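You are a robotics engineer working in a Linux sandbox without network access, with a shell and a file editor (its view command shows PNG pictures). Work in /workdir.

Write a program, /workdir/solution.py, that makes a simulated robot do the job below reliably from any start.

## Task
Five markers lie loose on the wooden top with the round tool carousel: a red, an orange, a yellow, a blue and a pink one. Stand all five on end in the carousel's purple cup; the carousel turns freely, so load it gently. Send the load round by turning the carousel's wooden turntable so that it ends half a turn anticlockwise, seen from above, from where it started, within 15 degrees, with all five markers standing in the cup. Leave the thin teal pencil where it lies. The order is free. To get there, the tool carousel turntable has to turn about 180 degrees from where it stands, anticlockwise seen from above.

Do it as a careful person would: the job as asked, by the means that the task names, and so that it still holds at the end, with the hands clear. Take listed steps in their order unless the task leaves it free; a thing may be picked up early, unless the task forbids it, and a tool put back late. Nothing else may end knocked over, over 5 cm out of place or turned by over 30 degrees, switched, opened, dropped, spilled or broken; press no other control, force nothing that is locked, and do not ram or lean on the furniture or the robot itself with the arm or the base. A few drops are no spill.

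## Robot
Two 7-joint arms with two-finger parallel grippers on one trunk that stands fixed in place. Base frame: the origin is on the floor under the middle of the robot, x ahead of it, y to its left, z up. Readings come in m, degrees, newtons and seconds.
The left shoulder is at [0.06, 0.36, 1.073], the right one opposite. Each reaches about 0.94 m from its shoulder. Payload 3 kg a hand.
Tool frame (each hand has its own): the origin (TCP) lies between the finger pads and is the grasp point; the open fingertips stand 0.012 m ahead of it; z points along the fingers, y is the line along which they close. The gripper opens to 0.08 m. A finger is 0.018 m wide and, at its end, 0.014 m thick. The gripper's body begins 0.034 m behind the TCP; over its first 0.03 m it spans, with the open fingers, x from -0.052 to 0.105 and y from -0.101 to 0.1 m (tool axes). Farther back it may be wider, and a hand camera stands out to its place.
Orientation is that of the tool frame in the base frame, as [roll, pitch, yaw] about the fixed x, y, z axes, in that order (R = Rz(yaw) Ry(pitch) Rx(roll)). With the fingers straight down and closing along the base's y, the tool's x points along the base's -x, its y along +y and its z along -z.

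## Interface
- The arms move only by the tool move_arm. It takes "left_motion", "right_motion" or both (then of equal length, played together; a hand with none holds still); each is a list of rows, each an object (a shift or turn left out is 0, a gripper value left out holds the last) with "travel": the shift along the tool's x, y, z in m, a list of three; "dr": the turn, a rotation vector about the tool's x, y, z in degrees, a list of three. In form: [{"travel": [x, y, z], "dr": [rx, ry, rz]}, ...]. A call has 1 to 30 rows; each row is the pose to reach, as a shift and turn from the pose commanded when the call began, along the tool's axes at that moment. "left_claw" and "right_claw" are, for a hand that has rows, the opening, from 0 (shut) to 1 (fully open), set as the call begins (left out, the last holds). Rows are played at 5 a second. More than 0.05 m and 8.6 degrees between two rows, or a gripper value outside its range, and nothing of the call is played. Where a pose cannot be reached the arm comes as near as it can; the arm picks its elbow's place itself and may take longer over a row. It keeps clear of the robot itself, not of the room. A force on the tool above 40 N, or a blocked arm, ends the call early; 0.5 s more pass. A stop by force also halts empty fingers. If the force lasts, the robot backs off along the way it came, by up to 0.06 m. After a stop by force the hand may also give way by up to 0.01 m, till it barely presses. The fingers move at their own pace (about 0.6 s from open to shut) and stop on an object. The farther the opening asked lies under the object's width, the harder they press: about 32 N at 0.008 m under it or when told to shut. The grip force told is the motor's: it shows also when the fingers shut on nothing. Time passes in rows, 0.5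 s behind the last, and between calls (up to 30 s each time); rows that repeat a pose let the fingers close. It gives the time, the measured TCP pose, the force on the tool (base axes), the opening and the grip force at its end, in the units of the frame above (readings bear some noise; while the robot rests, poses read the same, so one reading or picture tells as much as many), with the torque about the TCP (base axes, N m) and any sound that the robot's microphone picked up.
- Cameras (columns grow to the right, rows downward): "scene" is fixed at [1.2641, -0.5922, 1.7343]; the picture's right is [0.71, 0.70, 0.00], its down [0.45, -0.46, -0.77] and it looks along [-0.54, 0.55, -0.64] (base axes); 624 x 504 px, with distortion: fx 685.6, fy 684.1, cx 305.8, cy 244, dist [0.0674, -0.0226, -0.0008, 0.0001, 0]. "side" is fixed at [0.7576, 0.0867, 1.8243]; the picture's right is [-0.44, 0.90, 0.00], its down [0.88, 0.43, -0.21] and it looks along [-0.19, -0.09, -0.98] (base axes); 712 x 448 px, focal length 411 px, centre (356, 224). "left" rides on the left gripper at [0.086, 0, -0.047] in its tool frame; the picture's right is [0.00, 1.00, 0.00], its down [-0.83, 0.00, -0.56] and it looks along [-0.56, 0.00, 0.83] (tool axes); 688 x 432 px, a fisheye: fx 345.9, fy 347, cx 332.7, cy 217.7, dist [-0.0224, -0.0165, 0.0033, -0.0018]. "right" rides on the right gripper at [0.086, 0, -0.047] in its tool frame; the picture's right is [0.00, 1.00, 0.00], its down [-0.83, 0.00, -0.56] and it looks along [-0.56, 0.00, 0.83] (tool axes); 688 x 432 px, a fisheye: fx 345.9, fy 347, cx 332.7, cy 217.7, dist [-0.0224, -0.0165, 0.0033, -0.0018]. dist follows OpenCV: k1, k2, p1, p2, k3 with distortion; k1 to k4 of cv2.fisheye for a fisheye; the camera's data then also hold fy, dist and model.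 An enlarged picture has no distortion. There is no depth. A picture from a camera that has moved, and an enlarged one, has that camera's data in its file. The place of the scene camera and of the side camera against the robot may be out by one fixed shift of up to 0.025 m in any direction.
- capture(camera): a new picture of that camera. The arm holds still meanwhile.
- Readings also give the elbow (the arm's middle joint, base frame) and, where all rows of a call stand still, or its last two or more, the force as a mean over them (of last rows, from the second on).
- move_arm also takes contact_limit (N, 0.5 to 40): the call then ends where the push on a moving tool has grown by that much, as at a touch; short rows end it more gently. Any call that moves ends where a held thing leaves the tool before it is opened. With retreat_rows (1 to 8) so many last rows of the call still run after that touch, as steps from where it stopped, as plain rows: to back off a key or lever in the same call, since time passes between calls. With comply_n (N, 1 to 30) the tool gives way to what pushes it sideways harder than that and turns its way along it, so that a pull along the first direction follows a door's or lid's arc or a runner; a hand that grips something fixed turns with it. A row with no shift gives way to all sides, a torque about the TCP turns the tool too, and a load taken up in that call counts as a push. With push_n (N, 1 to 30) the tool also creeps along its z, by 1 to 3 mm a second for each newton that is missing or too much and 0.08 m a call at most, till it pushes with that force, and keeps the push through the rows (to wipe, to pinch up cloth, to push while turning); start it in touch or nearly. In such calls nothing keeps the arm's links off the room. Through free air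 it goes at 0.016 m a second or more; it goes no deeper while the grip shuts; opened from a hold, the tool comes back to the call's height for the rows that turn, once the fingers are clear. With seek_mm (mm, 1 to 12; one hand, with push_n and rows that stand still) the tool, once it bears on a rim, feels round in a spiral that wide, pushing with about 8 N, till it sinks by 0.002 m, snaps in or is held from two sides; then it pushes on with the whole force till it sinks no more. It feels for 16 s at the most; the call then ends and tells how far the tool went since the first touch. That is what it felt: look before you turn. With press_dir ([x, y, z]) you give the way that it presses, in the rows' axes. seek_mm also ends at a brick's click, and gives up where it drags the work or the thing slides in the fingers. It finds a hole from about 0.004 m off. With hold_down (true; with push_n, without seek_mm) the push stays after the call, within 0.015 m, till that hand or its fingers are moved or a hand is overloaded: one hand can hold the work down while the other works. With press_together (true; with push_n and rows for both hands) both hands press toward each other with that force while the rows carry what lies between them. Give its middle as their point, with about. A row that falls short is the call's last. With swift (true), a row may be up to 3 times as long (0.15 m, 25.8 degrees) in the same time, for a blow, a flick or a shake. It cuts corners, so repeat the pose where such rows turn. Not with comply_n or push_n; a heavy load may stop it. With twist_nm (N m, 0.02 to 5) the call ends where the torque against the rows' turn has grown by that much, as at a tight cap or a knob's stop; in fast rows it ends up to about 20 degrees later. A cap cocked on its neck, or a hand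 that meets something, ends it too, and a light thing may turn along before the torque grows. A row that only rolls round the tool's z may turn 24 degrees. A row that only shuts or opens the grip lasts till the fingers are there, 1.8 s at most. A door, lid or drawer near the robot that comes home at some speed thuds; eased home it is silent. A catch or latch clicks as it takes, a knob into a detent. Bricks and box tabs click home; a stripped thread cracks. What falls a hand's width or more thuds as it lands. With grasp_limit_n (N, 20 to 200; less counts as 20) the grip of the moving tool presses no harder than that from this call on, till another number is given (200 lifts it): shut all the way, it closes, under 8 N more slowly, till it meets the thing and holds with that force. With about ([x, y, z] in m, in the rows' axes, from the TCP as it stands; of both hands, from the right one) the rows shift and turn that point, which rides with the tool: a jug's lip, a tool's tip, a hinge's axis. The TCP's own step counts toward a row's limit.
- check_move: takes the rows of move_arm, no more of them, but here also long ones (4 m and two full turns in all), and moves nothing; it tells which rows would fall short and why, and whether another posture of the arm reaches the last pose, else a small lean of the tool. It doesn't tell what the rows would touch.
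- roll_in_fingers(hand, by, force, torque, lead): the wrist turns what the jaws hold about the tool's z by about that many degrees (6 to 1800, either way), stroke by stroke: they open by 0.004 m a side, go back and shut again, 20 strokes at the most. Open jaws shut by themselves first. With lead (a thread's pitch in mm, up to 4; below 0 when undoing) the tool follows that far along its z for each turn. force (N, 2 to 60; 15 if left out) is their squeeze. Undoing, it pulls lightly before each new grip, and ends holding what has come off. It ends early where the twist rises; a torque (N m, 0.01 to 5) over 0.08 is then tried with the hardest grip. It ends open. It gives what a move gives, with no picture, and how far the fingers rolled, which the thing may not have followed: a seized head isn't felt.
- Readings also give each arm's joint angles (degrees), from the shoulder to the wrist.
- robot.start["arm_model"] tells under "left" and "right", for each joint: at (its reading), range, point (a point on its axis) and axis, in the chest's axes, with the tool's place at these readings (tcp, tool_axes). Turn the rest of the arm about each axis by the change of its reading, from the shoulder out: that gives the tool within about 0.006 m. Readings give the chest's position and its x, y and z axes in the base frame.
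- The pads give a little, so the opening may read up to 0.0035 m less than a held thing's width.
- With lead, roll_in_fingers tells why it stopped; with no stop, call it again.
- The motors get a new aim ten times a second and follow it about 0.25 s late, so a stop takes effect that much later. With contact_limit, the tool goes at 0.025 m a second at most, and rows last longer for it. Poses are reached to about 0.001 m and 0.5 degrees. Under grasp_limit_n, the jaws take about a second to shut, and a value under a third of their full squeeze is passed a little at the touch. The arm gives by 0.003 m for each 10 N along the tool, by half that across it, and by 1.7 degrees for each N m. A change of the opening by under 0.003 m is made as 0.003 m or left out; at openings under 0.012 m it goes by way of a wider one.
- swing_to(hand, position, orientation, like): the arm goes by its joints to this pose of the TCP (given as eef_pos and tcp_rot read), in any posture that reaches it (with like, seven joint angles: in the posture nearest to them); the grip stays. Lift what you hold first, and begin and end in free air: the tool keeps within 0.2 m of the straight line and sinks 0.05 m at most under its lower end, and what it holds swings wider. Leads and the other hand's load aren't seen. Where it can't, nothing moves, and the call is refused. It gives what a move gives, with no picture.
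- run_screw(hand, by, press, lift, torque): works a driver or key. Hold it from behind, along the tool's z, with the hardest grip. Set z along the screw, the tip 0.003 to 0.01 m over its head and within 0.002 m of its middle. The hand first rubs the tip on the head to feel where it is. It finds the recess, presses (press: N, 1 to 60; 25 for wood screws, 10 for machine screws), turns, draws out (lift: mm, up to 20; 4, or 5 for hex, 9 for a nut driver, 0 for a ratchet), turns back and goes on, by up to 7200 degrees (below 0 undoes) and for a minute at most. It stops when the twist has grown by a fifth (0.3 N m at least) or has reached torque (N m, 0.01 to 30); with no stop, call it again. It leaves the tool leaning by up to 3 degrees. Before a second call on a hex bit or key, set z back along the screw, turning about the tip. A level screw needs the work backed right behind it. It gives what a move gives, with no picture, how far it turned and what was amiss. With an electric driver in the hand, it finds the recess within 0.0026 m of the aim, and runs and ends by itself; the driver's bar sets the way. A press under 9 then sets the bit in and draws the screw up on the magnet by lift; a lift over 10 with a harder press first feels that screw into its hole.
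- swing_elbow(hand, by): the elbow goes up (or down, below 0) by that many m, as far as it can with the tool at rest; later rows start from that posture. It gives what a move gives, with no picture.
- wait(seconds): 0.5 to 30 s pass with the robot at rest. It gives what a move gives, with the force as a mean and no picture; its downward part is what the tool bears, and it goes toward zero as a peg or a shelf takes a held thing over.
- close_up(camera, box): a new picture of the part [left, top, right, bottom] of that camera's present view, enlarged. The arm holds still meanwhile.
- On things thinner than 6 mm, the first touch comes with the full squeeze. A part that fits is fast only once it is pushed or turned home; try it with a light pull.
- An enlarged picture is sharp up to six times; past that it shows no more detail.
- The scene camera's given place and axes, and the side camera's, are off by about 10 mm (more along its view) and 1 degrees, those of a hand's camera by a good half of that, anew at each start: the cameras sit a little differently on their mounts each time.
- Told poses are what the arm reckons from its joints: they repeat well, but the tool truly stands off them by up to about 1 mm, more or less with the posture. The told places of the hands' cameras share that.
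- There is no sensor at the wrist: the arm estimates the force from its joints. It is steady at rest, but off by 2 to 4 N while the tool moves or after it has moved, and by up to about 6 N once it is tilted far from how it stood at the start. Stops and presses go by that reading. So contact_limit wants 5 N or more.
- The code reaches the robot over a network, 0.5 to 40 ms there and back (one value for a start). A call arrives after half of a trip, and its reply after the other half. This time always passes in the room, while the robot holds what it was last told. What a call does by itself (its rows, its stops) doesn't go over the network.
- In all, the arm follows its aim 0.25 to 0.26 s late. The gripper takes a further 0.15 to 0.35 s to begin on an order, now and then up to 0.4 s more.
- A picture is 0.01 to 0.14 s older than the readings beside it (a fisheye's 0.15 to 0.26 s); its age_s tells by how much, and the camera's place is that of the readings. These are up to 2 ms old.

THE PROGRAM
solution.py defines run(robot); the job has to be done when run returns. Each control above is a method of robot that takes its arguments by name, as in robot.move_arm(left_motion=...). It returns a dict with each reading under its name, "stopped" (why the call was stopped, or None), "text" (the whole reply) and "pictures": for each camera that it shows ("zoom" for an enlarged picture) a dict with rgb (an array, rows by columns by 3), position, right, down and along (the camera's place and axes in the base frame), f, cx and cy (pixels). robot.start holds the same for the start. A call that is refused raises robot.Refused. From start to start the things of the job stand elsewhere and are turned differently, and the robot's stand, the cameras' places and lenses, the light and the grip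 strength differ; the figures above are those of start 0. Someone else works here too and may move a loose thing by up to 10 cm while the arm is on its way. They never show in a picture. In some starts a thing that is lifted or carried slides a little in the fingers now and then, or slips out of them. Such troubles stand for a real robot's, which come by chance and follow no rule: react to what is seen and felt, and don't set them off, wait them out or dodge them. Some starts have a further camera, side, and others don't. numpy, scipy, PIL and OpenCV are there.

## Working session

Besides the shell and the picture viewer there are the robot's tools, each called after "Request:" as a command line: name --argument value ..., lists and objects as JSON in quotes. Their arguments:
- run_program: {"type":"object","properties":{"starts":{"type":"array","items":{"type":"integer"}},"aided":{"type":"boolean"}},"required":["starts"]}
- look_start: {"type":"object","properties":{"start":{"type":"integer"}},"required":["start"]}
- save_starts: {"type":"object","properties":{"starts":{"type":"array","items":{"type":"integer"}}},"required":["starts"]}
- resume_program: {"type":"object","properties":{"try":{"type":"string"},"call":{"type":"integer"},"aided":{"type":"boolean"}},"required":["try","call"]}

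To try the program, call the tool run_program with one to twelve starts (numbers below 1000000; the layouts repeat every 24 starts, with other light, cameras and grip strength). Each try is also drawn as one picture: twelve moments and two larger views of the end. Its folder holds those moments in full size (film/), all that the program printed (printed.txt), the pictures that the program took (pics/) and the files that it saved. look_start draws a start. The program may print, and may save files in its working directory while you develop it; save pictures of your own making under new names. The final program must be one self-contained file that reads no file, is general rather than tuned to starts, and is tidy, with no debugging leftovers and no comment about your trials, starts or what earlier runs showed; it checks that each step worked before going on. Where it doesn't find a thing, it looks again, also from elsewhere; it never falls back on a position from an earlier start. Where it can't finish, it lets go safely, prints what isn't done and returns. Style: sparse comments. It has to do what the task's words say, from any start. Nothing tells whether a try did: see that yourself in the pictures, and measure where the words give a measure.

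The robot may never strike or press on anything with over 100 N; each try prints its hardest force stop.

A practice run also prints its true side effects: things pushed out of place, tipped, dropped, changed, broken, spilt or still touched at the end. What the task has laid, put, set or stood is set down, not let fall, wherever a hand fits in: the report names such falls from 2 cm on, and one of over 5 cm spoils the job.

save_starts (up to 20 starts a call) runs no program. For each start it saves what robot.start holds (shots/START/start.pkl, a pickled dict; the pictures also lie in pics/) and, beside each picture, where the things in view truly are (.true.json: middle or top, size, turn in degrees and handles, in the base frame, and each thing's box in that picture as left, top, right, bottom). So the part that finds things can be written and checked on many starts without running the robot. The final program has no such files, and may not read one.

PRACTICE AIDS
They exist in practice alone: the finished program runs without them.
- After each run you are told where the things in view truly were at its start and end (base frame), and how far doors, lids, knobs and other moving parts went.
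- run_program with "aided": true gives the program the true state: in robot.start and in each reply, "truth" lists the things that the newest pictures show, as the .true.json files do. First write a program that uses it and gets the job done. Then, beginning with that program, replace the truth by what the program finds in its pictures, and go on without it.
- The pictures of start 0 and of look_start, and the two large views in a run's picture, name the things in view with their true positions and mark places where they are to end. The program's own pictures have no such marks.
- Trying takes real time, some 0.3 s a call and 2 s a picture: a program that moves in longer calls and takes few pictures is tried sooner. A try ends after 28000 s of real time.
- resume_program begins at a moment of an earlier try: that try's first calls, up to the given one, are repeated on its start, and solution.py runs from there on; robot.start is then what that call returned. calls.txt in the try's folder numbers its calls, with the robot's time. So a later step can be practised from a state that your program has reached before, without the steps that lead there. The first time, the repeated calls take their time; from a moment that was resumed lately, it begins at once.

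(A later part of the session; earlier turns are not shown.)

```bash
cd /workdir && sed -n 420,860p solution.py
```

```text
    elite = np.atleast_2d(start)
    draws = rng.normal(size=(count, elite.shape[1])) * spread
    for _ in range(rounds):
        pool = np.vstack([elite, elite[rng.integers(len(elite), size=count)] + draws])
        values = score(pool)
        order = np.argsort(-values)[:count // 8]
        elite, spread = pool[order], spread * 0.62
        draws = (0.45 * rng.normal(size=(count, len(elite))) @ (elite - elite.mean(0)) / np.sqrt(len(elite))
                 + rng.normal(size=draws.shape) * spread * 0.5)
    return elite[0], values[order[0]]


def find_press(views, level):
    """The green eyelet press, or None."""
    body = np.vstack([np.stack(grid([-0.025, 0.02, 0.06, 0.105], [-0.04, 0.04], [0.01]), -1),
                      np.stack(grid([0.065, 0.095], [-0.015, 0.015], [0.04, 0.08, 0.12, 0.17]), -1),
                      np.stack(grid([0.0, 0.03], [-0.015, 0.015], [0.14, 0.17]), -1)])

    def score(p):
        points = np.c_[p[:, :2], np.full(len(p), level)][:, None] + body @ turn(UP * -p[:, 2:])
        return support(views, "green", points).mean(1)

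    guesses = np.stack(grid(np.arange(0.2, 1.2, 0.03), np.arange(-0.7, 0.7, 0.03), np.radians(range(0, 360, 30))), -1)
    values = np.concatenate([score(part) for part in batches(guesses, 2000)])
    best, value = climb(score, guesses[np.argsort(-values)[:30]], np.array([0.015, 0.015, 0.25]))
    return Press(np.array([*best[:2], level]), best[2]) if value > 0.15 else None


def cup_outline(view, carousel, index):
    """Unhidden points on the outline of one cup, with their pixels and outward normals in the picture."""
    cup, eye = carousel.cup(index), view.eye
    toward = (eye - cup)[:2]
    bearing, half = np.arctan2(toward[1], toward[0]), np.arccos(min(1, CUP_OUTER / size(toward)))
    angle = np.linspace(-np.pi, np.pi, 44, endpoint=False)
    height = np.where(np.abs(angle) < half, DISC_TOP, CUP_RIM)
    along = heading(bearing + angle + np.pi / 2)
    if half > 0.6:
        side, rise = grid([-half, half], np.linspace(DISC_TOP + 0.008, CUP_RIM - 0.008, 8))
        angle, height, along = np.r_[angle, side], np.r_[height, rise], np.vstack([along, np.tile(UP, (16, 1))])
    radius = np.interp(height, [DISC_TOP, CUP_RIM], [CUP_OUTER - CUP_TAPER, CUP_OUTER])
    points = cup + radius[:, None] * heading(bearing + angle) + UP * height[:, None]
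    out = unit(np.cross(along, points - eye))
    out *= np.sign((out * (points - cup - UP * 0.068)).sum(1, keepdims=True))
    pixels = view.project(points)
    normals = unit(view.project(points + 1e-3 * along) - pixels)[:, ::-1] * [1, -1]
    normals *= np.sign((normals * (view.project(points + 1e-3 * out) - pixels)).sum(1, keepdims=True))
    keep = view.inside(pixels, 8) & ~carousel.hides(points + 0.003 * out, eye)
    return points[keep], pixels[keep], normals[keep]


def outline_match(view, outlines, shifts, depth):
    """How well the cups' colours end at their outlines, for each shift of those in the picture."""
    total = 0.0
    for cup, (_, pixels, normals) in zip(CUPS, outlines):
        moved = pixels + shifts[:, None]
        for step in (depth * normals, 2.5 * depth * normals):
            total = total + (view.sample(cup, moved - step) - view.sample(cup, moved + step)).sum(1)
    return total / 2


def cup_edges(view, carousel, doubt):
    """Points of the cups' outlines, where they truly show in the picture, and the normals there."""
    outlines = [cup_outline(view, carousel, index) for index in range(4)]
    scale = view.picture["f"] / size(view.eye - carousel.base - UP * CUP_RIM)
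    shifts = np.stack(grid(*[np.linspace(-1, 1, 21) * doubt * scale] * 2), -1)
    match = outline_match(view, outlines, shifts, max(1.5, doubt * scale / 10))
    shift = shifts[match.argmax()]
    count = int(2 + 0.12 * doubt * scale)
    steps = np.arange(-count - 3, count + 4)
    found = []
    for cup, (points, pixels, normals) in zip(CUPS, outlines):
        line = (pixels + shift)[:, None] + steps[:, None] * normals[:, None]
        colour, rgb = view.sample(cup, line), lookup(view.rgb, line)
        contrast = size(np.sqrt(rgb[:, 2:]) - np.sqrt(rgb[:, :-2]))
        fall = colour[:, :-6] - colour[:, 6:]
        row, peak = np.arange(len(line)), (contrast[:, 2:-2] * fall).argmax(1)
        before, at, after = (contrast[row, peak + k] for k in (1, 2, 3))
        fine = np.clip((after - before) / np.maximum(2 * (2 * at - before - after), 1e-6), -1, 1)
        edge = line[row, peak + 3] + fine[:, None] * normals
        found.append(np.c_[points, edge, normals][fall[row, peak] > 0.3])
    found = np.vstack(found) if match.max() > 15 else np.zeros((0, 7))
    return found[:, :3], found[:, 3:5], found[:, 5:]


def adjust(views, carousel, doubts, free=slice(None)):
    """Fits x, y, z and angle of the carousel and the mounts of the cameras, as far as free, to the cups' outlines."""
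    cameras = list(dict.fromkeys(view.camera for view in views))
    prior = np.concatenate([[0.1, 0.1, 0.1, 1.0]] + [camera.doubt for camera in cameras]) ** -2.0
    for doubt in doubts:
        edges = [cup_edges(view, carousel, doubt) for view in views]
        local = [(points - carousel.base) @ turn(UP * carousel.angle) for points, _, _ in edges]
        state = np.concatenate([carousel.base, [carousel.angle]] + [camera.error for camera in cameras])
        for tolerance in (30, 10, 4, 2, 1.2, 1.2):
            normal, pull = np.diag(prior), prior * np.r_[np.zeros(4), state[4:]]
            for view, points, (_, pixels, normals) in zip(views, local, edges):
                own = np.r_[0:4, 4 + 6 * cameras.index(view.camera) + np.arange(6)]
                miss = np.array([((view.project(p[:3] + points @ turn(UP * p[3]).T, p[4:]) - pixels) * normals).sum(1)
                                 for p in state[own] + 1e-5 * np.eye(11, 10, -1)])
                slope = (miss[1:] - miss[0]) / 1e-5
                weighted = slope / (1 + (miss[0] / tolerance) ** 2) ** 2 / 2.0 ** 2
                normal[np.ix_(own, own)] += weighted @ slope.T
                pull[own] += weighted @ miss[0]
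            state[free] -= np.linalg.solve(normal[free][:, free], pull[free])
        carousel = Carousel(state[:3], state[3])
        for camera, error in zip(cameras, state[4:].reshape(-1, 6)):
            camera.error = error
    return carousel


def follow_carousel(views, old):
    """The carousel as the views show it now, turned or even moved, or None where they don't show it."""
    walls = np.vstack([ring(UP * height, CUP_OUTER - 0.006, 0, 8)[:, :3] for height in (0.06, CUP_RIM)])

    def match(p):
        points = old.base + p[:, None] * [1, 1, 0] + walls
        return sum(support(views, cup, points + CUP_ORBIT * heading(old.angle + p[:, 2:] + index * np.pi / 2)).mean(1)
                   for index, cup in enumerate(CUPS)) / 4

    shifts = np.linspace(-0.11, 0.11, 11)
    poses = np.stack(grid(shifts, shifts, np.radians(range(-180, 180, 18))), -1)
    best, value = climb(match, poses[np.argsort(-match(poses))[:10]], np.array([0.012, 0.012, 0.15]), 6)
    if value < 0.15:
        return None
    new = Carousel(old.base + best * [1, 1, 0], old.angle + wrap(best[2]))
    new = adjust(views, new, [0.02, 0.008, 0.003], free=[0, 1, 3])
    if size(new.base - old.base) > 0.003:
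        return new
    return adjust(views, Carousel(old.base, new.angle), [0.002], free=[3])


class Sighting:
    """Judges where a marker or the pencil lies by a set of views."""

    def __init__(self, views, colour, carousel):
        self.views, self.colour, self.carousel = views, colour, carousel
        self.length, self.radius, self.backdrop = LENGTH, RADIUS - 0.0004, "backdrop"
        if colour == "pencil":
            self.length, self.radius, self.backdrop = PENCIL_LENGTH, PENCIL_RADIUS, "wood"

    def evidence(self, view, rods, count):
        """A score, the share that shows the colour and the share that shows what lies behind.

        Each comes twice for each rod: with the black grip toward the one end and toward the other.
        """
        centre, axis, eye = rods.centre[:, None], rods.axis[:, None], view.eye
        sine = size(np.cross(axis, unit(centre + axis * [[-self.length / 2], [self.length / 2]] - eye))).clip(0.15, 1)
        reach = self.length / 2 + 0.8 * self.radius * np.sqrt(1 - sine ** 2) / sine
        share, beyond = (np.arange(count) + 0.5) / count, np.array([0.4, 1.2, 2.2, 3.5, 5.0]) * self.length / count / 2
        along = np.c_[reach[:, 1:] * share - reach[:, :1] * (1 - share),
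                      -reach[:, :1] - beyond / sine[:, :1], reach[:, 1:] + beyond / sine[:, 1:]]
        points = centre + along[..., None] * axis
        sight = unit(eye - points)
        across = np.cross(axis, sight)
        sine = size(across).clip(0.15, 1)
        surface = along + 0.8 * self.radius * (sight * axis).sum(-1) / sine
        grip = (np.abs(np.multiply.outer([1, -1], surface) - BAND_OFFSET) < BAND_HALF) & (self.colour != "pencil")
        weight = ~self.carousel.hides(points, eye)
        step = self.radius * across / sine[..., None]
        on = view.project(points + np.resize([0.7, -0.25, 0.25, -0.7], count + 10)[:, None] * step)
        off = view.project((points + np.resize([-1.35, 1.35, -1.8, 1.35, -1.35, 1.8], count + 10)[:, None] * step))
        colour, behind, black = (weight * view.sample(material, on) for material in (self.colour, self.backdrop, "black"))
        beside = weight * view.sample(self.colour, off)
        value = np.where(grip, 0.5 * (black - colour), colour - 0.1 * black)
        value -= 0.5 * behind + 0.8 * beside + 0.25 * weight * grip * view.sample("black", off)
        value[..., count:] = -0.5 * colour[:, count:]
        return np.array([(value * sine ** 0.5).sum(-1), ((colour - beside) * ~grip)[..., :count].sum(-1),
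                         np.tile(behind[:, :count].sum(-1), (2, 1))]) / count

    def score(self, rods, count=64):
        rods = Rod(*map(np.atleast_2d, rods))
        return sum(self.evidence(view, rods, count)[0] for view in self.views).max(0)

    def shares(self, rod):
        """Per view, how much of the rod shows its colour and how much shows what lies behind it."""
        found = np.array([self.evidence(view, Rod(rod.centre[None], rod.axis[None]), 64)[..., 0] for view in self.views])
        return found[:, 1:, found[:, 0].sum(0).argmax()].T

    def confirms(self, rod):
        colour, behind = self.shares(rod)
        return colour.max() > 0.2 and colour.sum() > 0.4 * behind.sum()

    def tips(self, rods):
        """Per view, how well the upper end of each rod shows its colour."""
        centre, axis = map(np.atleast_2d, rods)
        along = np.linspace(LENGTH / 2 - 0.011, LENGTH / 2 - 0.002, 4)[:, None, None] * np.where(axis[:, 2:] < 0, -1, 1)
        points = centre + along * axis + 0.003 * np.vstack([np.eye(3), -np.eye(3)])[:, None, None]
        pixels = [view.project(points) for view in self.views]
        return np.mean([view.sample(self.colour, p) * view.sample("lit", p) for view, p in zip(self.views, pixels)], (1, 2))

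    def fit(self, make, start, spread, penalty=lambda p: 0.0):
        best = climb(lambda p: self.score(make(p)) - penalty(p), start, np.array(spread))[0]
        return Rod(*(a[0] for a in make(best[None])))

    def lying(self, guesses, leash=np.inf):
        """The best place flat on the wooden top near the guesses, within the leash of the first."""
        height = self.carousel.base[2] + self.radius - 0.0002
        centre, axis = map(np.atleast_2d, guesses)
        start = np.c_[centre[:, :2], np.arctan2(axis[:, 1], axis[:, 0])]
        return self.fit(lambda p: Rod(np.c_[p[:, :2], np.full(len(p), height)], heading(p[:, 2])), start,
                        [0.006, 0.006, 0.07], lambda p: 50 * np.maximum(0, size((p - start[0]) * [1, 1, 0.07]) - leash))

    def standing(self, cup):
        """The best place with the foot on the floor of the cup."""
        floor, depth = cup + UP * (CUP_FLOOR + 0.001), CUP_RIM - CUP_FLOOR

        def make(p):
            axis = unit(np.c_[p[:, 2:] - p[:, :2], np.full(len(p), depth)])
            return Rod(floor + np.c_[p[:, :2], np.zeros(len(p))] + axis * LENGTH / 2, axis)

        def penalty(p):
            through_wall = np.maximum(0, size(p.reshape(-1, 2, 2)) - CUP_INNER + RADIUS - 0.001).sum(1)
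            return 100 * through_wall - 0.12 * self.tips(make(p)).sum(0)

        rng = np.random.default_rng(3)
        radius = (CUP_INNER - RADIUS) * rng.random((2000, 2, 1)) ** [[0.5], [0.15]]
        draws = (radius * heading(rng.uniform(0, 2 * np.pi, (2000, 2)))[..., :2]).reshape(-1, 4)
        return self.fit(make, draws[np.argsort(penalty(draws) - self.score(make(draws), 24))[:8]], [0.003] * 4, penalty)

    def held(self, rot, pos, held):
        """The best place between the fingers; the marker may have slid or tipped there."""
        normal = np.cross([0, 1, 0], held.axis)
        grip = held.centre - (held.centre @ held.axis) * held.axis

        def make(p):
            axis = unit(held.axis * np.cos(p[:, 2:3]) + normal * np.sin(p[:, 2:3]) + p[:, 4:] * [0, 1, 0])
            centre = grip + normal * p[:, 1:2] + p[:, 3:4] * [0, 1, 0] + axis * (held.centre @ held.axis + p[:, :1])
            return Rod(pos + centre @ rot.T, axis @ rot.T)

        def penalty(p):
            return 0.05 * size(p / scale)

        scale = np.array([0.02, 0.004, 0.3, 0.002, 0.02])
        draws = np.random.default_rng(4).normal(size=(1500, 5)) * scale * np.linspace(0, 1.5, 1500)[:, None]
        return self.fit(make, draws[np.argsort(penalty(draws) - self.score(make(draws), 24))[:8]],
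                        [0.003, 0.001, 0.03, 0.001, 0.008], penalty)

    def free(self, guesses):
        """The best place in any attitude near the guesses."""
        def make(p):
            return Rod(p[:, :3], unit(p[:, 3:]))

        def through_top(p):
            return 100 * np.maximum(0, self.carousel.base[2] + LYING - np.minimum(*ends(make(p)))[:, 2])

        return self.fit(make, np.hstack(guesses), [0.005] * 3 + [0.06] * 3, through_top)

    def on_top(self):
        """Where the thing lies on the wooden top, or None."""
        base = self.carousel.base
        for middle, reach in [(base, 0.62)] + [(base + 0.3 * heading(i * np.pi / 4), 0.2) for i in range(8)]:
            guesses = self.guesses(middle, reach, [LYING])
            rod = guesses and self.lying(guesses)
            if rod and self.confirms(rod) and np.sort(self.shares(rod)[0])[-2:].sum() > 0.55:
                return rod
        return None

    def guesses(self, middle, reach, heights, step=0.004):
        """Rods through thin patches of the colour within reach of the middle, or None."""
        axes = [np.arange(-reach, reach, step)] * 2 + [heights]
        points = np.r_[middle[:2], self.carousel.base[2]] + np.stack(grid(*axes), -1)
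        value = sum(view.sample(self.colour, view.project(points)) for view in self.views)
        some = np.nonzero(value > 0.3)[0]
        value[some] = sum(view.sample(self.colour, view.project(points[some]))
                          * ~self.carousel.hides(points[some], view.eye) for view in self.views)
        value = value - 1.5 * ndimage.uniform_filter(value.reshape([len(a) for a in axes]), (9, 9, 1)).ravel()
        points = points[np.argsort(-value)[:min(500, (value > 0.2).sum())]]
        if len(points) < 8:
            return None
        rng = np.random.default_rng(2)
        a, b = points[rng.integers(len(points), size=(2, 12000))]
        keep = np.nonzero((size(b - a) > 0.02) & (size(b - a) < self.length))[0][:2500]
        a, b = a[keep], b[keep]
        slack = (self.length - size(b - a)) * rng.uniform(-0.5, 0.5, len(a))
        rods = Rod((a + b) / 2 + slack[:, None] * unit(b - a), unit(b - a))
        if not len(a):
            return None
        best = np.argsort(-self.score(rods, 16))[:6]
        return Rod(rods.centre[best], rods.axis[best])


Grasp = namedtuple("Grasp", "arm rot pos way drawn opening held q_above cost")
Placing = namedtuple("Placing", "rot pos way rod q_above cost")
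Move = namedtuple("Move", "colour grasp direct cost")
ANY_REACH = (0.069, 0.045, 0.093, 0.03, 0.11, 0.015, 0.123)
SKIM, HOVER = 0.025, 0.07
RELEASED, KNOB_OPENING = 0.021, 0.05
BEST_HOLD = Rod(np.array([0.0333, 0.0, 0.0446]), unit(np.array([1.0, 0.0, 1.0])))


def cost_of(option):
    return option.cost


def rod_spheres(name, rod):
    inset, radius = (-0.008, PENCIL_RADIUS + 0.001) if name == "pencil" else (0.003, RADIUS)
    return beads(*ends(rod, inset), radius, 0.008)


def rods_spheres(rods):
    points = np.linspace(*ends(rods, 0.004), 12, axis=1)
    return np.concatenate([points, np.full(points.shape[:2] + (1,), RADIUS)], 2)


def depth_inside(outline, points):
    hull = cv2.convexHull(outline.astype(np.float32))
    return np.array([cv2.pointPolygonTest(hull, tuple(point[:2]), True) for point in points])


def frames_round(axis, roll):
    """Frames whose first column is the axis; at roll 0 their third column points most nearly up."""
    axis = np.broadcast_to(axis, (len(roll), 3))
    side = unit(np.cross(UP, axis) + [1e-9, 0, 0])
    normal = np.cos(roll)[:, None] * np.cross(axis, side) + np.sin(roll)[:, None] * side
    return np.stack([axis, np.cross(normal, axis), normal], -1)


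class Room:
    """What one arm has to keep clear of: the wooden top, spheres round the things, and the rest of the robot."""

    def __init__(self, level, spheres, body, outline=None):
        self.level, self.spheres, self.body, self.outline = level, spheres, body, outline

    def arm_gap(self, arm, q):
        links = arm.spheres(q)
        hand = links[:, :1]
        clutter = np.clip(size((links - hand)[..., :2]) - 0.15, 0, 0.1)  # room for low things that were not looked at
        floor = (links[:, 1:, 2] - links[:, 1:, 3] - clutter[:, 1:]).min(1) - self.level
        return np.min([sphere_gap(links[:, 1:], self.spheres), sphere_gap(links, self.body), floor], 0)

    def gap(self, arm, q, opening, held=None):
        rot, pos = arm.forward(q)[:2]
        gaps = [self.arm_gap(arm, q), hand_gap(rot, pos, opening, self.spheres),
                hand_floor(rot, pos, opening) - self.level]
        if held is not None:
            load = rods_spheres(Rod(pos + rot @ held.centre, rot @ held.axis))
            gaps += [sphere_gap(load, self.spheres), load[..., 2].min(1) - RADIUS - self.level]
        return np.min(gaps, 0)

    def slide_gap(self, rot, pos, way, opening):
        """Least gap of the hand as it slides from each pose along way."""
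        gap = hand_gap(rot, pos, opening, self.spheres)
        for share in (0.12, 0.25, 0.45, 0.7, 1.0):
            free = gap > 0
            gap[free] = np.minimum(gap[free], hand_gap(rot[free], (pos + share * way)[free], opening, self.spheres))
        return gap

    def postures(self, arm, rot, pos, way):
        """Postures at pos + way from which the hand can slide to pos, and their cost."""
        best, least = np.zeros((len(pos), 7)), np.full(len(pos), np.inf)
        if not len(pos):
            return best, least
        way = np.broadcast_to(way, pos.shape)
        easy, strain = arm.reach(rot, pos)
        todo = np.nonzero(np.isfinite(strain))[0]
        for swing in (0.0, 0.35, -0.35):
            if not len(todo):
                break
            q, good = arm.solve(rot[todo], pos[todo], easy[todo], 9 if swing else 0, swing=swing)
            above, fine = arm.solve(rot[todo], (pos + way)[todo], q)
            gap = np.minimum(self.arm_gap(arm, q), self.arm_gap(arm, above))
            stretch = np.maximum(0, np.radians(48) - np.minimum(q, above)[:, 3])
            cost = np.maximum(arm.strain(q)[0], arm.strain(above)[0]) + 40 * np.maximum(0, 0.03 - gap) + 3 * stretch
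            better = good & fine & (gap > 0.005) & (np.abs(above - q).max(1) < 0.7) & (cost < least[todo])
            best[todo[better]], least[todo[better]] = above[better], cost[better]
            todo = todo[gap < 0.025]
        return best, least

    def inland(self, arm, q, held):
        """How far inside the known outline of the wooden top the held marker is."""
        rot, pos = arm.forward(q)[:2]
        return depth_inside(self.outline, pos + rot @ held.centre)

    def inroad(self, arm, q, held):
        """A level step that brings a marker, lifted a little, away from the edge of the wooden top."""
        length, bearing = grid([0.0, 0.05, 0.09], np.radians(range(0, 360, 30)))
        steps, q = length[:, None] * heading(bearing), np.tile(q, (len(length), 1))
        (rot, pos), free = arm.forward(q)[:2], np.ones(len(q), bool)
        for way in (0.25 * steps, 0.5 * steps, 0.75 * steps, steps, steps + UP * HOVER / 3, steps + UP * (HOVER - SKIM)):
            q, good = arm.solve(rot, pos + way, q)
            free &= good & (self.gap(arm, q, 2 * RADIUS, held) > 0.006)
        return steps[np.where(free | (length == 0), self.inland(arm, q, held).clip(None, 0.08) - 0.3 * length, -1).argmax()]

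    def route(self, arm, start, goal, opening, held=None):
        """Postures to swing through from start to goal, or None. A load stays over the top where it can."""
        both = np.array([start, goal])
        pos0, pos1 = arm.forward(both)[1]
        margin = min(0.02, 0.7 * self.gap(arm, both, opening, held).min())
        back = unit((arm.shoulder - (pos0 + pos1) / 2) * [1, 1, 0])

        def clear(path, depth):
            for a, b in zip(path, path[1:]):
                q = np.linspace(a, b, 4 + int(np.abs(b - a).max() / 0.05))
                pos = arm.forward(q)[1]
                stray = size(pos - np.linspace(pos[0], pos[-1], len(q))).max()
                if stray > (0.15 if held is None else 0.05) or pos[:, 2].min() < min(pos[0, 2], pos[-1, 2]) - 0.035:
                    return False
                if depth is not None and self.inland(arm, q, held).min() < depth:
                    return False
                if self.gap(arm, q, opening, held).min() < margin:
                    return False
            return True

        def paths(detours):
            yield [start, goal]
            for detour, shares in itertools.product(detours, ([0.5], [0.25, 0.75], [0.05, 0.35, 0.65, 0.95])):
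                share = np.array(shares)[:, None]
                q = start + share * (goal - start)
                yield [start, *arm.solve(arm.forward(q)[0], pos0 + share * (pos1 - pos0) + detour, q, 10)[0], goal]

        detours = [UP * lift + back * step for lift, step in
                   ((0, 0), (0.04, 0), (0.08, 0), (0.14, 0), (0.06, 0.08), (0.22, 0), (0.14, 0.1), (0.25, 0.2))]
        tries = [(detours + list(np.random.default_rng(0).normal(0, 0.1, (25, 3)) + UP * 0.12), None)]
        if held is not None:
            inward = unit(np.r_[self.outline.mean(0) - (pos0 + pos1)[:2] / 2, 0])
            detours = [UP * lift + inward * step for lift in (0, 0.04, 0.08) for step in (0, 0.04)]
            tries.insert(0, (detours, min(0.05, self.inland(arm, both, held).min()) - 0.015))
        return next((path[1:] for detours, depth in tries for path in paths(detours) if clear(path, depth)), None)


def hand_frames(frame, side, tilt):
    """Tool frames that lean by tilt toward the marker's foot; on side 1 the camera is over the foot."""
    cos, sin = np.cos(tilt)[:, None], np.sin(tilt)[:, None]
    x = side[:, None] * (cos * frame[..., 0] + sin * frame[..., 2])
    z = sin * frame[..., 0] - cos * frame[..., 2]
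    return np.stack([x, np.cross(z, x), z], -1)


def find_grasps(room, arm, rod, reaches, for_cup=True, swivel=0, drag=False):
    """Ways to take a marker, best first.

    reaches are distances of the grip from the marker's upper end. With a swivel, the closing fingers
    first turn the marker on the top by that many degrees; with drag, the open hand turns it about its foot.
    """
    upright = abs(rod.axis[2]) > 0.25
    tilts = [54, 45, 36, 27, 18, 9, 0] if for_cup else [0, 6, 12, 18, 26, 35, 45, 54, 62]
    rolls = range(-180, 180, 20) if upright else [0]
    end, reach, side, tilt, roll, skew = grid(
        [1, -1], reaches, [1, -1], *map(np.radians, (tilts, rolls, sorted({-swivel, swivel}))))
    lever = (LENGTH - 0.01 - reach) * drag
    pivot = rod.centre + (end * (reach + lever - LENGTH / 2))[:, None] * rod.axis
    base = 1.2 * np.abs(np.pi / 4 - tilt) if for_cup else 0.4 * tilt
```

```bash
cd /workdir && sed -n 860,1270p solution.py
```

```text
    base = 1.2 * np.abs(np.pi / 4 - tilt) if for_cup else 0.4 * tilt
    base = base + (20 if for_cup else 5) * np.abs(reach - reaches[0])
    touch = np.abs(np.tan(skew)) * (RADIUS + FINGER_HALF * np.abs(np.sin(skew)))
    base[np.minimum(reach, LENGTH - reach) < touch + 0.008] = np.inf  # a skewed finger would miss the marker
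    for share in (0.4, 0.7, 1.0):
        down = end[:, None] * (turn(UP * share * skew[:, None]) @ rod.axis)
        centre = pivot + down * (LENGTH / 2 - reach - lever)[:, None]
        if swivel:
            base[sphere_gap(rods_spheres(Rod(centre, down)), room.spheres) < 0.004] = np.inf
    grip, drawn = pivot - lever[:, None] * down, 0.75 * lever[:, None] * (end[:, None] * rod.axis - down)
    frame = frames_round(down, roll)
    rot, normal = hand_frames(frame, side, tilt), frame[..., 2]
    way = np.tile(UP * (0.11 if upright else HOVER), (len(rot), 1))
    pad = FINGER_TIP * np.cos(tilt) + FINGER_HALF * np.sin(tilt)
    raised = np.maximum(0.002, (room.level + 0.0005 - hand_floor(rot, grip, 0.03)) / normal[:, 2].clip(0.3))
    pos = grip + normal * raised[:, None]
    near = size(pos - 0.21 * rot[..., 2] - arm.shoulder) < 0.81
    keep = np.nonzero((pad - raised > 0.003) & (rot[:, 2, 2] < -0.2) & near & np.isfinite(base))[0]
    openings = np.array([0.08 if drag else 0.032 + 0.0008 * swivel] if swivel else [0.032, 0.022])
    slides = [(pos, way)] + [(pos - drawn, way), (pos, -drawn)] * drag
    gaps = np.min([[room.slide_gap(rot[keep], p[keep], w[keep], opening) for opening in openings] for p, w in slides], 0)
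    costs = base[keep] + 120 * np.maximum(0, 0.007 - gaps) + np.where(gaps > 0.002, 0, np.inf)
    costs[1:] += 0.35
    order = np.argsort(costs.min(0))[:min(240, np.isfinite(costs.min(0)).sum())]
    keep, cost, opening = keep[order], costs.min(0)[order], openings[costs.argmin(0)[order]]
    for p, _ in slides[:2]:
        above, effort = room.postures(arm, rot[keep], p[keep], way[keep])
        cost += 0.5 * effort
    return sorted((Grasp(arm, rot[i], pos[i], way[i], drawn[i], o,
                         Rod((centre[i] - pos[i]) @ rot[i], down[i] @ rot[i]), q, c)
                   for i, o, q, c in zip(keep, opening, above, cost) if np.isfinite(c)), key=cost_of)


def lying_poses(held, centres, axes):
    """Hand poses that have the held marker level at these places."""
    side = unit(np.cross([0, 0, -1], held.axis))
    rot = frames_round(axes, np.zeros(len(axes))) @ np.stack([held.axis, side, np.cross(held.axis, side)])
    return rot, centres - rot @ held.centre


def lying_costs(room, arm, held, centres, axes):
    rot, pos = lying_poses(held, centres, axes)
    way = np.tile(UP * HOVER, (len(pos), 1))
    gap = room.slide_gap(rot, pos, way, 0.032)
    keep = np.nonzero((gap > 0.004) & (size(pos - 0.21 * rot[..., 2] - arm.shoulder) < 0.81))[0]
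    above, cost = np.zeros((len(pos), 7)), np.full(len(pos), np.inf)
    above[keep], cost[keep] = room.postures(arm, rot[keep], pos[keep], way[keep])
    return above, cost + 80 * np.maximum(0, 0.012 - gap)


def find_spots(room, arm):
    """Free places on the wooden top from which this arm takes a marker well for the cup."""
    outline = room.outline
    x, y, bearing = grid(*[np.arange(lo, hi, 0.025) for lo, hi in zip(outline.min(0), outline.max(0))],
                         np.radians(np.arange(0, 360, 20)))
    spots = Rod(np.c_[x, y, np.full(len(x), room.level + LYING)], heading(bearing))
    inside = np.minimum(*(depth_inside(outline, end) for end in ends(spots)))
    spots = Rod(*(a[inside > 0] for a in spots))
    gap = sphere_gap(rods_spheres(spots), room.spheres)
    spots = Rod(*(a[gap > 0.015] for a in spots))
    cost = lying_costs(room, arm, BEST_HOLD, *spots)[1] + 30 * np.maximum(0, 0.03 - inside[inside > 0][gap > 0.015])
    order = np.argsort(cost)[:np.isfinite(cost).sum()]
    return np.c_[spots.centre, spots.axis, cost][order]


def find_layings(room, arm, held, spots, origin):
    """Hand poses that lay the held marker down at one of the spots, best first."""
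    spots = spots[np.argsort(spots[:, 6])[:500]]
    centres, axes, cost = np.tile(spots[:, :3], (2, 1)), np.vstack([spots[:, 3:6], -spots[:, 3:6]]), np.tile(spots[:, 6], 2)
    above, effort = lying_costs(room, arm, held, centres, axes)
    rot, pos = lying_poses(held, centres, axes)
    cost = cost + 0.5 * effort + 1.5 * size(centres - origin.centre) + 0.1 * (1 - axes @ origin.axis)
    return [Placing(rot[i], pos[i], UP * HOVER, Rod(centres[i], axes[i]), above[i], cost[i])
            for i in np.argsort(cost)[:min(12, np.isfinite(cost).sum())]]


def find_slots(carousel, standing, open_side):
    """Places for one more marker in the cup: foot, axis (foot to top), way out and cost.

    The five lean outward as a regular star, and the side that a hand gets at easily is filled last.
    """
    out, aside, bearing = grid([0.0145, 0.012, 0.008, 0.003, -0.004, -0.011, -0.018],
                               [0, -0.004, 0.004, -0.009, 0.009, -0.015, 0.015],
                               carousel.angle + np.radians(range(0, 360, 8)))
    foot = out[:, None] * heading(bearing) + aside[:, None] * heading(bearing + np.pi / 2)
    depth = CUP_RIM - CUP_FLOOR
    axis = unit(heading(bearing) * (CUP_INNER - RADIUS - 0.002) + UP * depth - foot)
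    wall = CUP_INNER - RADIUS - size(foot)
    cost = 150 * np.maximum(0, 0.008 - wall) + 45 * np.abs(aside) + 25 * (0.0145 - out)
    cost += (0.9, 0.9, 0.7, 0.3, 0.0)[len(standing)] * (1 + heading(bearing) @ open_side)
    foot = foot + carousel.cup() + UP * (CUP_FLOOR + 0.003)
    way = np.tile(UP * depth * 1.85, (len(foot), 1))
    gap = np.full(len(foot), 0.02)
    shaft = foot[:, None] + axis[:, None] * np.linspace(0.003, LENGTH - 0.003, 18)[:, None]
    for rod in standing:
        for share in np.linspace(0, 0.9, 14):
            gap = np.minimum(gap, rod_distance(shaft + share * way[:, None], rod).min(1) - 2 * RADIUS)
        top = max(ends(rod), key=lambda end: end[2]) - carousel.cup()
        cost += 0.2 * (1 - np.cos(5 * (bearing - np.arctan2(top[1], top[0])))) * (4 - len(standing)) / len(standing)
    cost += 250 * np.maximum(0, 0.004 - gap)
    order = np.argsort(cost)
    order = np.r_[order[:120], order[120:1000:5]]
    return foot[order], axis[order], way[order], cost[order]


def find_placings(room, arm, held, slots):
    """Hand poses that stand the held marker in a slot, best first."""
    slot, roll = grid(np.arange(len(slots[0])), np.radians(np.arange(0, 360, 15)))
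    foot, axis, way, cost = (a[slot] for a in slots)
    side = unit(np.cross([0, 0, 1], held.axis))
    rot = frames_round(-axis, roll) @ np.stack([held.axis, side, np.cross(held.axis, side)])
    pos = foot - rot @ ends(held)[1]
    wrist = size(pos - 0.21 * rot[:, :, 2] - arm.shoulder)
    cost = cost + 6 * np.maximum(0, wrist - 0.7) + 6 * np.maximum(0, 0.4 - wrist)
    order = np.argsort(np.where(wrist < 0.795, cost, np.inf))[:(wrist < 0.795).sum()]
    found = []
    for keep in batches(order, 500):
        if not len(keep) or (found and cost[keep[0]] > found[0].cost - 0.15):
            break
        gap = np.minimum(room.slide_gap(rot[keep], pos[keep], way[keep], RELEASED),
                         hand_gap(rot[keep], pos[keep] - 0.03 * rot[keep, :, 2], RELEASED, room.spheres))
        cost[keep] += np.where(gap > 0.001, 130 * np.maximum(0, 0.007 - gap), np.inf)
        keep = keep[np.argsort(cost[keep])][:(gap > 0.001).sum()]
        keep = np.r_[keep[:30], keep[30::6]]
        above, effort = room.postures(arm, rot[keep], pos[keep], way[keep])
        found += [Placing(rot[i], pos[i], way[i], Rod(foot[i] + axis[i] * LENGTH / 2, -axis[i]), q, c)
                  for i, q, c in zip(keep, above, cost[keep] + 0.7 * effort) if np.isfinite(c)]
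        found.sort(key=cost_of)
    return found


def find_looks(room, arm, mount, target, offsets, opening, held=None):
    """Postures that have the hand's camera at target + offset, facing the target: postures, offsets, costs."""
    index, roll = grid(np.arange(len(offsets)), np.radians(range(0, 360, 30)))
    rot = frames_round(-unit(offsets[index]), roll) @ mount[0].T
    pos = target + offsets[index] - rot @ mount[1]
    keep = np.nonzero((rot[:, 2, 2] < -0.25) & (size(pos - 0.21 * rot[..., 2] - arm.shoulder) < 0.79))[0]
    if not len(keep):
        return np.zeros((0, 7)), offsets[:0], np.zeros(0)
    q, strain = arm.reach(rot[keep], pos[keep])
    gap = room.gap(arm, q, opening, held)
    good = np.isfinite(strain) & (gap > 0.02)
    return q[good], offsets[index[keep[good]]], (strain + 20 * np.maximum(0, 0.04 - gap))[good]


def dome(distances, elevations):
    distance, elevation, bearing = grid(distances, np.radians(elevations), np.radians(range(0, 360, 30)))
    return distance[:, None] * (heading(bearing) * np.cos(elevation)[:, None] + UP * np.sin(elevation)[:, None])


def find_stroke(world, arm, angle):
    """The best grip on the carousel's knob for turning it by the angle, and how far that grip gets."""
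    room, carousel = world.room(arm), world.carousel
    tilt, bearing = grid(np.radians([0, 25, 45, 60, 72]), np.radians(range(0, 360, 8)))
    rot = hand_frames(frames_round(heading(bearing), 0 * tilt), np.ones_like(tilt), tilt)
    pos = np.tile(carousel.base + UP * (KNOB_FOOT + KNOB_TOP) / 2, (len(tilt), 1))
    way = -0.06 * rot[..., 2]
    above, cost = room.postures(arm, rot, pos, way)
    q, going = arm.solve(rot, pos, above)
    going &= np.isfinite(cost) & (room.slide_gap(rot, pos, way, KNOB_OPENING) > 0.003)
    got = np.zeros(len(tilt))
    for done in np.linspace(0, angle, int(abs(angle) / 0.13) + 2)[1:]:
        after, good = arm.solve(turn(UP * done) @ rot, pos, q, 6)
        going &= good & (np.abs(after - q).max(1) < 0.4) & (after[:, 3] > np.radians(42)) & (arm.strain(after)[0] < 1.2)
        going &= world.turned(done).room(arm).arm_gap(arm, after) > 0.015
        q, got = after, np.where(going, done, got)
    cost = np.where(got != 0, 0.3 * cost + 0.3 * tilt + 3 * (1 - got / angle), np.inf)
    return [(Grasp(arm, rot[i], pos[i], way[i], 0.0, KNOB_OPENING, None, above[i], cost[i]), got[i])
            for i in np.argsort(cost)[:min(8, np.isfinite(cost).sum())]]


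class World:
    """Where the things were last seen, and which move to make next."""

    def __init__(self, arms, posts, carousel, press):
        self.arms, self.posts, self.carousel, self.press = arms, posts, carousel, press
        self.rods, self.outline, self.failed, self.laid = {}, None, [], []

    def mark_outline(self):
        """The wooden top is known to reach as far as the things on it."""
        points = [ring(self.carousel.base, DISC_RADIUS, 0, 8)[:, :3], *map(ends, self.rods.values())]
        self.outline = np.vstack(points + ([self.press.base] if self.press else []))[:, :2]

    def things(self, *without):
        return np.vstack([thing.spheres() for thing in (self.carousel, self.press) if thing]
                         + [rod_spheres(name, rod) for name, rod in self.rods.items() if name not in without])

    def room(self, arm, *without):
        other = next(a for a in self.arms if a is not arm)
        middle = (arm.shoulder + other.shoulder) / 2 - [0.1, 0, 0]
        body = np.vstack([other.spheres(self.posts[other][None])[0], beads(middle - 0.3 * UP, middle + 0.6 * UP, 0.09, 0.06),
                          beads(other.shoulder - 0.3 * UP, other.shoulder, 0.1, 0.06)])
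        return Room(self.carousel.base[2], self.things(*without), body, self.outline)

    def in_cup(self, colour):
        if colour not in self.rods:
            return False
        foot, top = sorted(ends(self.rods[colour]) - self.carousel.cup(), key=lambda end: end[2])
        return size(foot[:2]) < CUP_INNER and foot[2] < CUP_FLOOR + 0.035 and top[2] > CUP_RIM + 0.015

    def lies(self, colour):
        return max(end[2] for end in ends(self.rods[colour])) < self.carousel.base[2] + LYING + 0.004

    def move_carousel(self, new):
        spin = turn(UP * (new.angle - self.carousel.angle))
        for colour in list(filter(self.in_cup, COLOURS)):
            self.rods[colour] = moved(self.rods[colour], spin, new.base - spin @ self.carousel.base)
        self.carousel = new

    def turn_by(self, angle):
        self.move_carousel(Carousel(self.carousel.base, self.carousel.angle + angle))

    def turned(self, angle):
        world = copy.copy(self)
        world.rods = dict(self.rods)
        world.turn_by(angle)
        return world

    def effort(self, angle):
        """How hard the empty cup would be to fill after a turn by the angle."""
        trial, total = self.turned(angle), 0.0
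        trial.rods = {}
        for colour in COLOURS:
            slots = trial.slots()
            options = [p for arm in self.arms for p in find_placings(trial.room(arm), arm, BEST_HOLD, slots)]
            if not options:
                return np.inf
            best = min(options, key=cost_of)
            trial.rods[colour], total = best.rod, total + best.cost
        return total

    def slots(self):
        ways = [(arm.shoulder - self.carousel.cup()) * [1, 1, 0] for arm in self.arms]
        open_side = unit(unit(min(ways, key=size)) + 0.6 * heading(self.carousel.angle))
        return find_slots(self.carousel, [self.rods[colour] for colour in COLOURS if self.in_cup(colour)], open_side)

    def grudge(self, option):
        return 0.8 * sum(size(option.q_above - q) < 0.25 for q in self.failed)

    def handicaps(self, slots):
        """For each arm, the cost of loading the cup with the best hold."""
        return {arm: min([p.cost for p in find_placings(self.room(arm), arm, BEST_HOLD, slots)] + [20.0])
                for arm in self.arms}

    def spots(self, colour, handicaps):
        least = min(handicaps.values())
        return np.vstack([find_spots(self.room(arm, colour), arm) + np.eye(7)[6] * (cost - least)
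                          for arm, cost in handicaps.items() if cost < least + 3])

    def awkward(self, colour):
        """Whether the marker would be hard to take once the cup is full."""
        load = ring(self.carousel.cup() + UP * (CUP_FLOOR + LENGTH - 0.008), CUP_INNER, 0.008, 12)
        rooms = {arm: self.room(arm, *COLOURS) for arm in self.arms}
        return not any(grasp.cost < 0.7 for arm, room in rooms.items() for grasp in find_grasps(
            Room(room.level, np.vstack([room.spheres, load]), room.body), arm, self.rods[colour], ANY_REACH, False))

    def next_move(self, busy):
        loose = [colour for colour in COLOURS if colour in self.rods and not self.in_cup(colour)]
        urgent = [colour for colour in loose if self.laid.count(colour) < 2 and self.awkward(colour)]
        return urgent and self.best_move(urgent, busy) or self.best_move(loose, busy)

    def best_move(self, colours, busy):
        """The easiest way to get one of these markers to the cup, straight or by laying it anew, or None."""
        slots = self.slots()
        handicaps = self.handicaps(slots)
        least = min(handicaps.values())
        rooms = {(arm, colour): self.room(arm, colour) for arm in self.arms for colour in colours}

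        def ranked(arms, *options):
            kinds = {}
            for arm, colour in itertools.product(arms, colours):
                for grasp in find_grasps(rooms[arm, colour], arm, self.rods[colour], *options):
                    if grasp.drawn.any() and depth_inside(self.outline, [grasp.pos]) < 0:
                        continue
                    lean = grasp.rot[:, 2] @ self.rods[colour].axis
                    move = Move(colour, grasp, False, grasp.cost + self.grudge(grasp) + 0.2 * (arm is not busy))
                    kinds.setdefault((arm, colour, grasp.held.axis[0] > 0, int(lean / 0.4), lean > 0), []).append(move)
            return sorted((min(kind, key=cost_of) for kind in kinds.values()), key=cost_of)[:20]

        best, spots = Move(None, None, False, np.inf), {}
        for move in ranked([arm for arm in self.arms if handicaps[arm] < least + 3], [0.015, 0.025]):
            arm, held = move.grasp.arm, move.grasp.held
            if move.cost + handicaps[arm] - least < best.cost:
                for placing in find_placings(rooms[arm, move.colour], arm, held, slots)[:1]:
                    best = min(best, move._replace(direct=True, cost=move.cost + placing.cost - least), key=cost_of)
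        for extra, *shove in ((1.0, 0), (1.8, 20), (2.3, 40), (2.6, 30, True), (3.0, 60), (3.2, 45, True), (3.6, 60, True)):
            for colour, grasp, _, cost in ranked(self.arms, ANY_REACH, False, *shove) if extra + 0.3 < best.cost else ():
                cost += extra + 1.5 * self.laid.count(colour)
                if cost + 0.3 < best.cost:
                    if colour not in spots:
                        spots[colour] = self.spots(colour, handicaps)
                    origin = Rod(self.rods[colour].centre, grasp.rot @ grasp.held.axis)
                    for laying in find_layings(rooms[grasp.arm, colour], grasp.arm, grasp.held, spots[colour], origin)[:1]:
                        best = min(best, Move(colour, grasp, False, cost + 0.6 * laying.cost), key=cost_of)
        return best if best.colour else None


class Hands:
    """Moves the two arms and keeps the latest readings."""

    def __init__(self, robot):
        self.robot, self.state = robot, robot.start
        self.arms = [Arm(name, robot.start) for name in ("right", "left")]
        self.aims = {arm: self.pose(arm) for arm in self.arms}

    def read(self, arm, what):
        return self.state[f"{arm.name}_{what}"]

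    def joints(self, arm):
        return np.radians(self.read(arm, "joint angles"))

    def width(self, arm):
        return self.read(arm, "gripper_width")

    def pose(self, arm):
        rot = Rotation.from_euler("xyz", self.read(arm, "tcp_rot"), degrees=True).as_matrix()
        return rot, np.array(self.read(arm, "eef_pos"))

    def note(self, arm, reply, rot, pos):
        """Keeps the readings and tells whether the hand got to the pose."""
        self.state = reply
        now, tcp = self.pose(arm)
        there = not reply["stopped"] and size(tcp - pos) < 0.004 and size(turn_between(now, rot)) < 0.04
        self.aims[arm] = (rot, pos) if there else (now, tcp)
        return there

    def swing(self, arm, q):
        rot, pos = (a[0] for a in arm.forward(q[None])[:2])
        angles = Rotation.from_matrix(rot).as_euler("xyz", degrees=True)
        try:
            reply = self.robot.swing_to(hand=arm.name, position=pos.tolist(), orientation=angles.tolist(),
                                        like=np.degrees(q).tolist())
        except self.robot.Refused:
            return False
        there = self.note(arm, reply, rot, pos)
        return there

    def glide(self, arm, rot, pos, step=0.02, degrees=5, **options):
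        """Moves the hand straight to a pose, easing in and out."""
        rot0, pos0 = self.aims[arm]
        travel, spin = (pos - pos0) @ rot0, np.degrees(turn_between(rot0, rot)) @ rot0
        count = int(min(29, max(size(travel) / step, size(spin) / degrees))) + 1
        shares = (1 - np.cos(np.arange(1, count + 1) * np.pi / count)) / 2
        rows = [{"travel": (travel * s).tolist(), "dr": (spin * s).tolist()} for s in shares]
        return self.note(arm, self.robot.move_arm(**{f"{arm.name}_motion": rows}, **options), rot, pos)

    def shift(self, arm, way, **options):
        rot, pos = self.aims[arm]
        return self.glide(arm, rot, pos + way, **options)

    def lower(self, arm, rot, pos, onto_top):
        """Brings the hand down to the pose, feeling for a touch, and eases off; gives how far short it came."""
        if onto_top and not self.glide(arm, rot, pos + UP * 0.016):
            return np.inf
        there = self.glide(arm, rot, pos - UP * 0.0017 * onto_top, step=0.002 if onto_top else 0.01, contact_limit=8)
        reached = self.pose(arm)[1]
        if onto_top or not there:
            self.glide(arm, self.aims[arm][0], reached + UP * 0.0007)
        return size(reached - pos)

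    def grip(self, arm, opening):
        self.state = self.robot.move_arm(**{f"{arm.name}_motion": [{}] * 4, f"{arm.name}_claw": opening / 0.08},
                                         grasp_limit_n=200 if opening else 20)
        return self.width(arm)

    def holds(self, arm):
        return 0.006 < self.width(arm) < 0.018


class Eyes:
    """Takes pictures."""

    def __init__(self, robot, hands):
        self.robot = robot
        pictures = robot.start["pictures"]
        self.cameras = {name: Camera(name, picture) for name, picture in pictures.items()}
        self.latest = {name: View(self.cameras[name], picture) for name, picture in pictures.items()}
        self.fixed = [name for name, camera in self.cameras.items() if not camera.on_hand]
        self.mounts = {}
        for arm in hands.arms:
            (rot, pos), view = hands.pose(arm), self.latest[arm.name]
            self.mounts[arm] = rot.T @ view.axes[:, [2, 0, 1]], (view.eye - pos) @ rot

    def look(self, name):
        if self.cameras[name].on_hand:
            time.sleep(0.3)  # its pictures lag behind the readings
        reply = self.robot.capture(camera=name)
        self.latest[name] = View(self.cameras[name], reply["pictures"][name])
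        return self.latest[name]

    def zoom(self, names, target, radius):
        """Enlarged views round the target, from those of these cameras that have it in sight."""
        views = []
        for view in (self.latest[name] for name in names):
            pixel, half = view.project(target), view.picture["f"] * radius / size(view.eye - target)
            if view.inside(pixel, 5):
                box = np.clip([pixel - half, pixel + half], 0, view.cells.shape[::-1])
                reply = self.robot.close_up(camera=view.camera.name, box=box.astype(int).ravel().tolist())
                views.append(View(view.camera, reply["pictures"]["zoom"]))
        return views


class Stuck(Exception):
    pass


class Job:
    def __init__(self, robot):
        self.hands = Hands(robot)
        self.eyes = Eyes(robot, self.hands)
        self.arms = self.hands.arms
```

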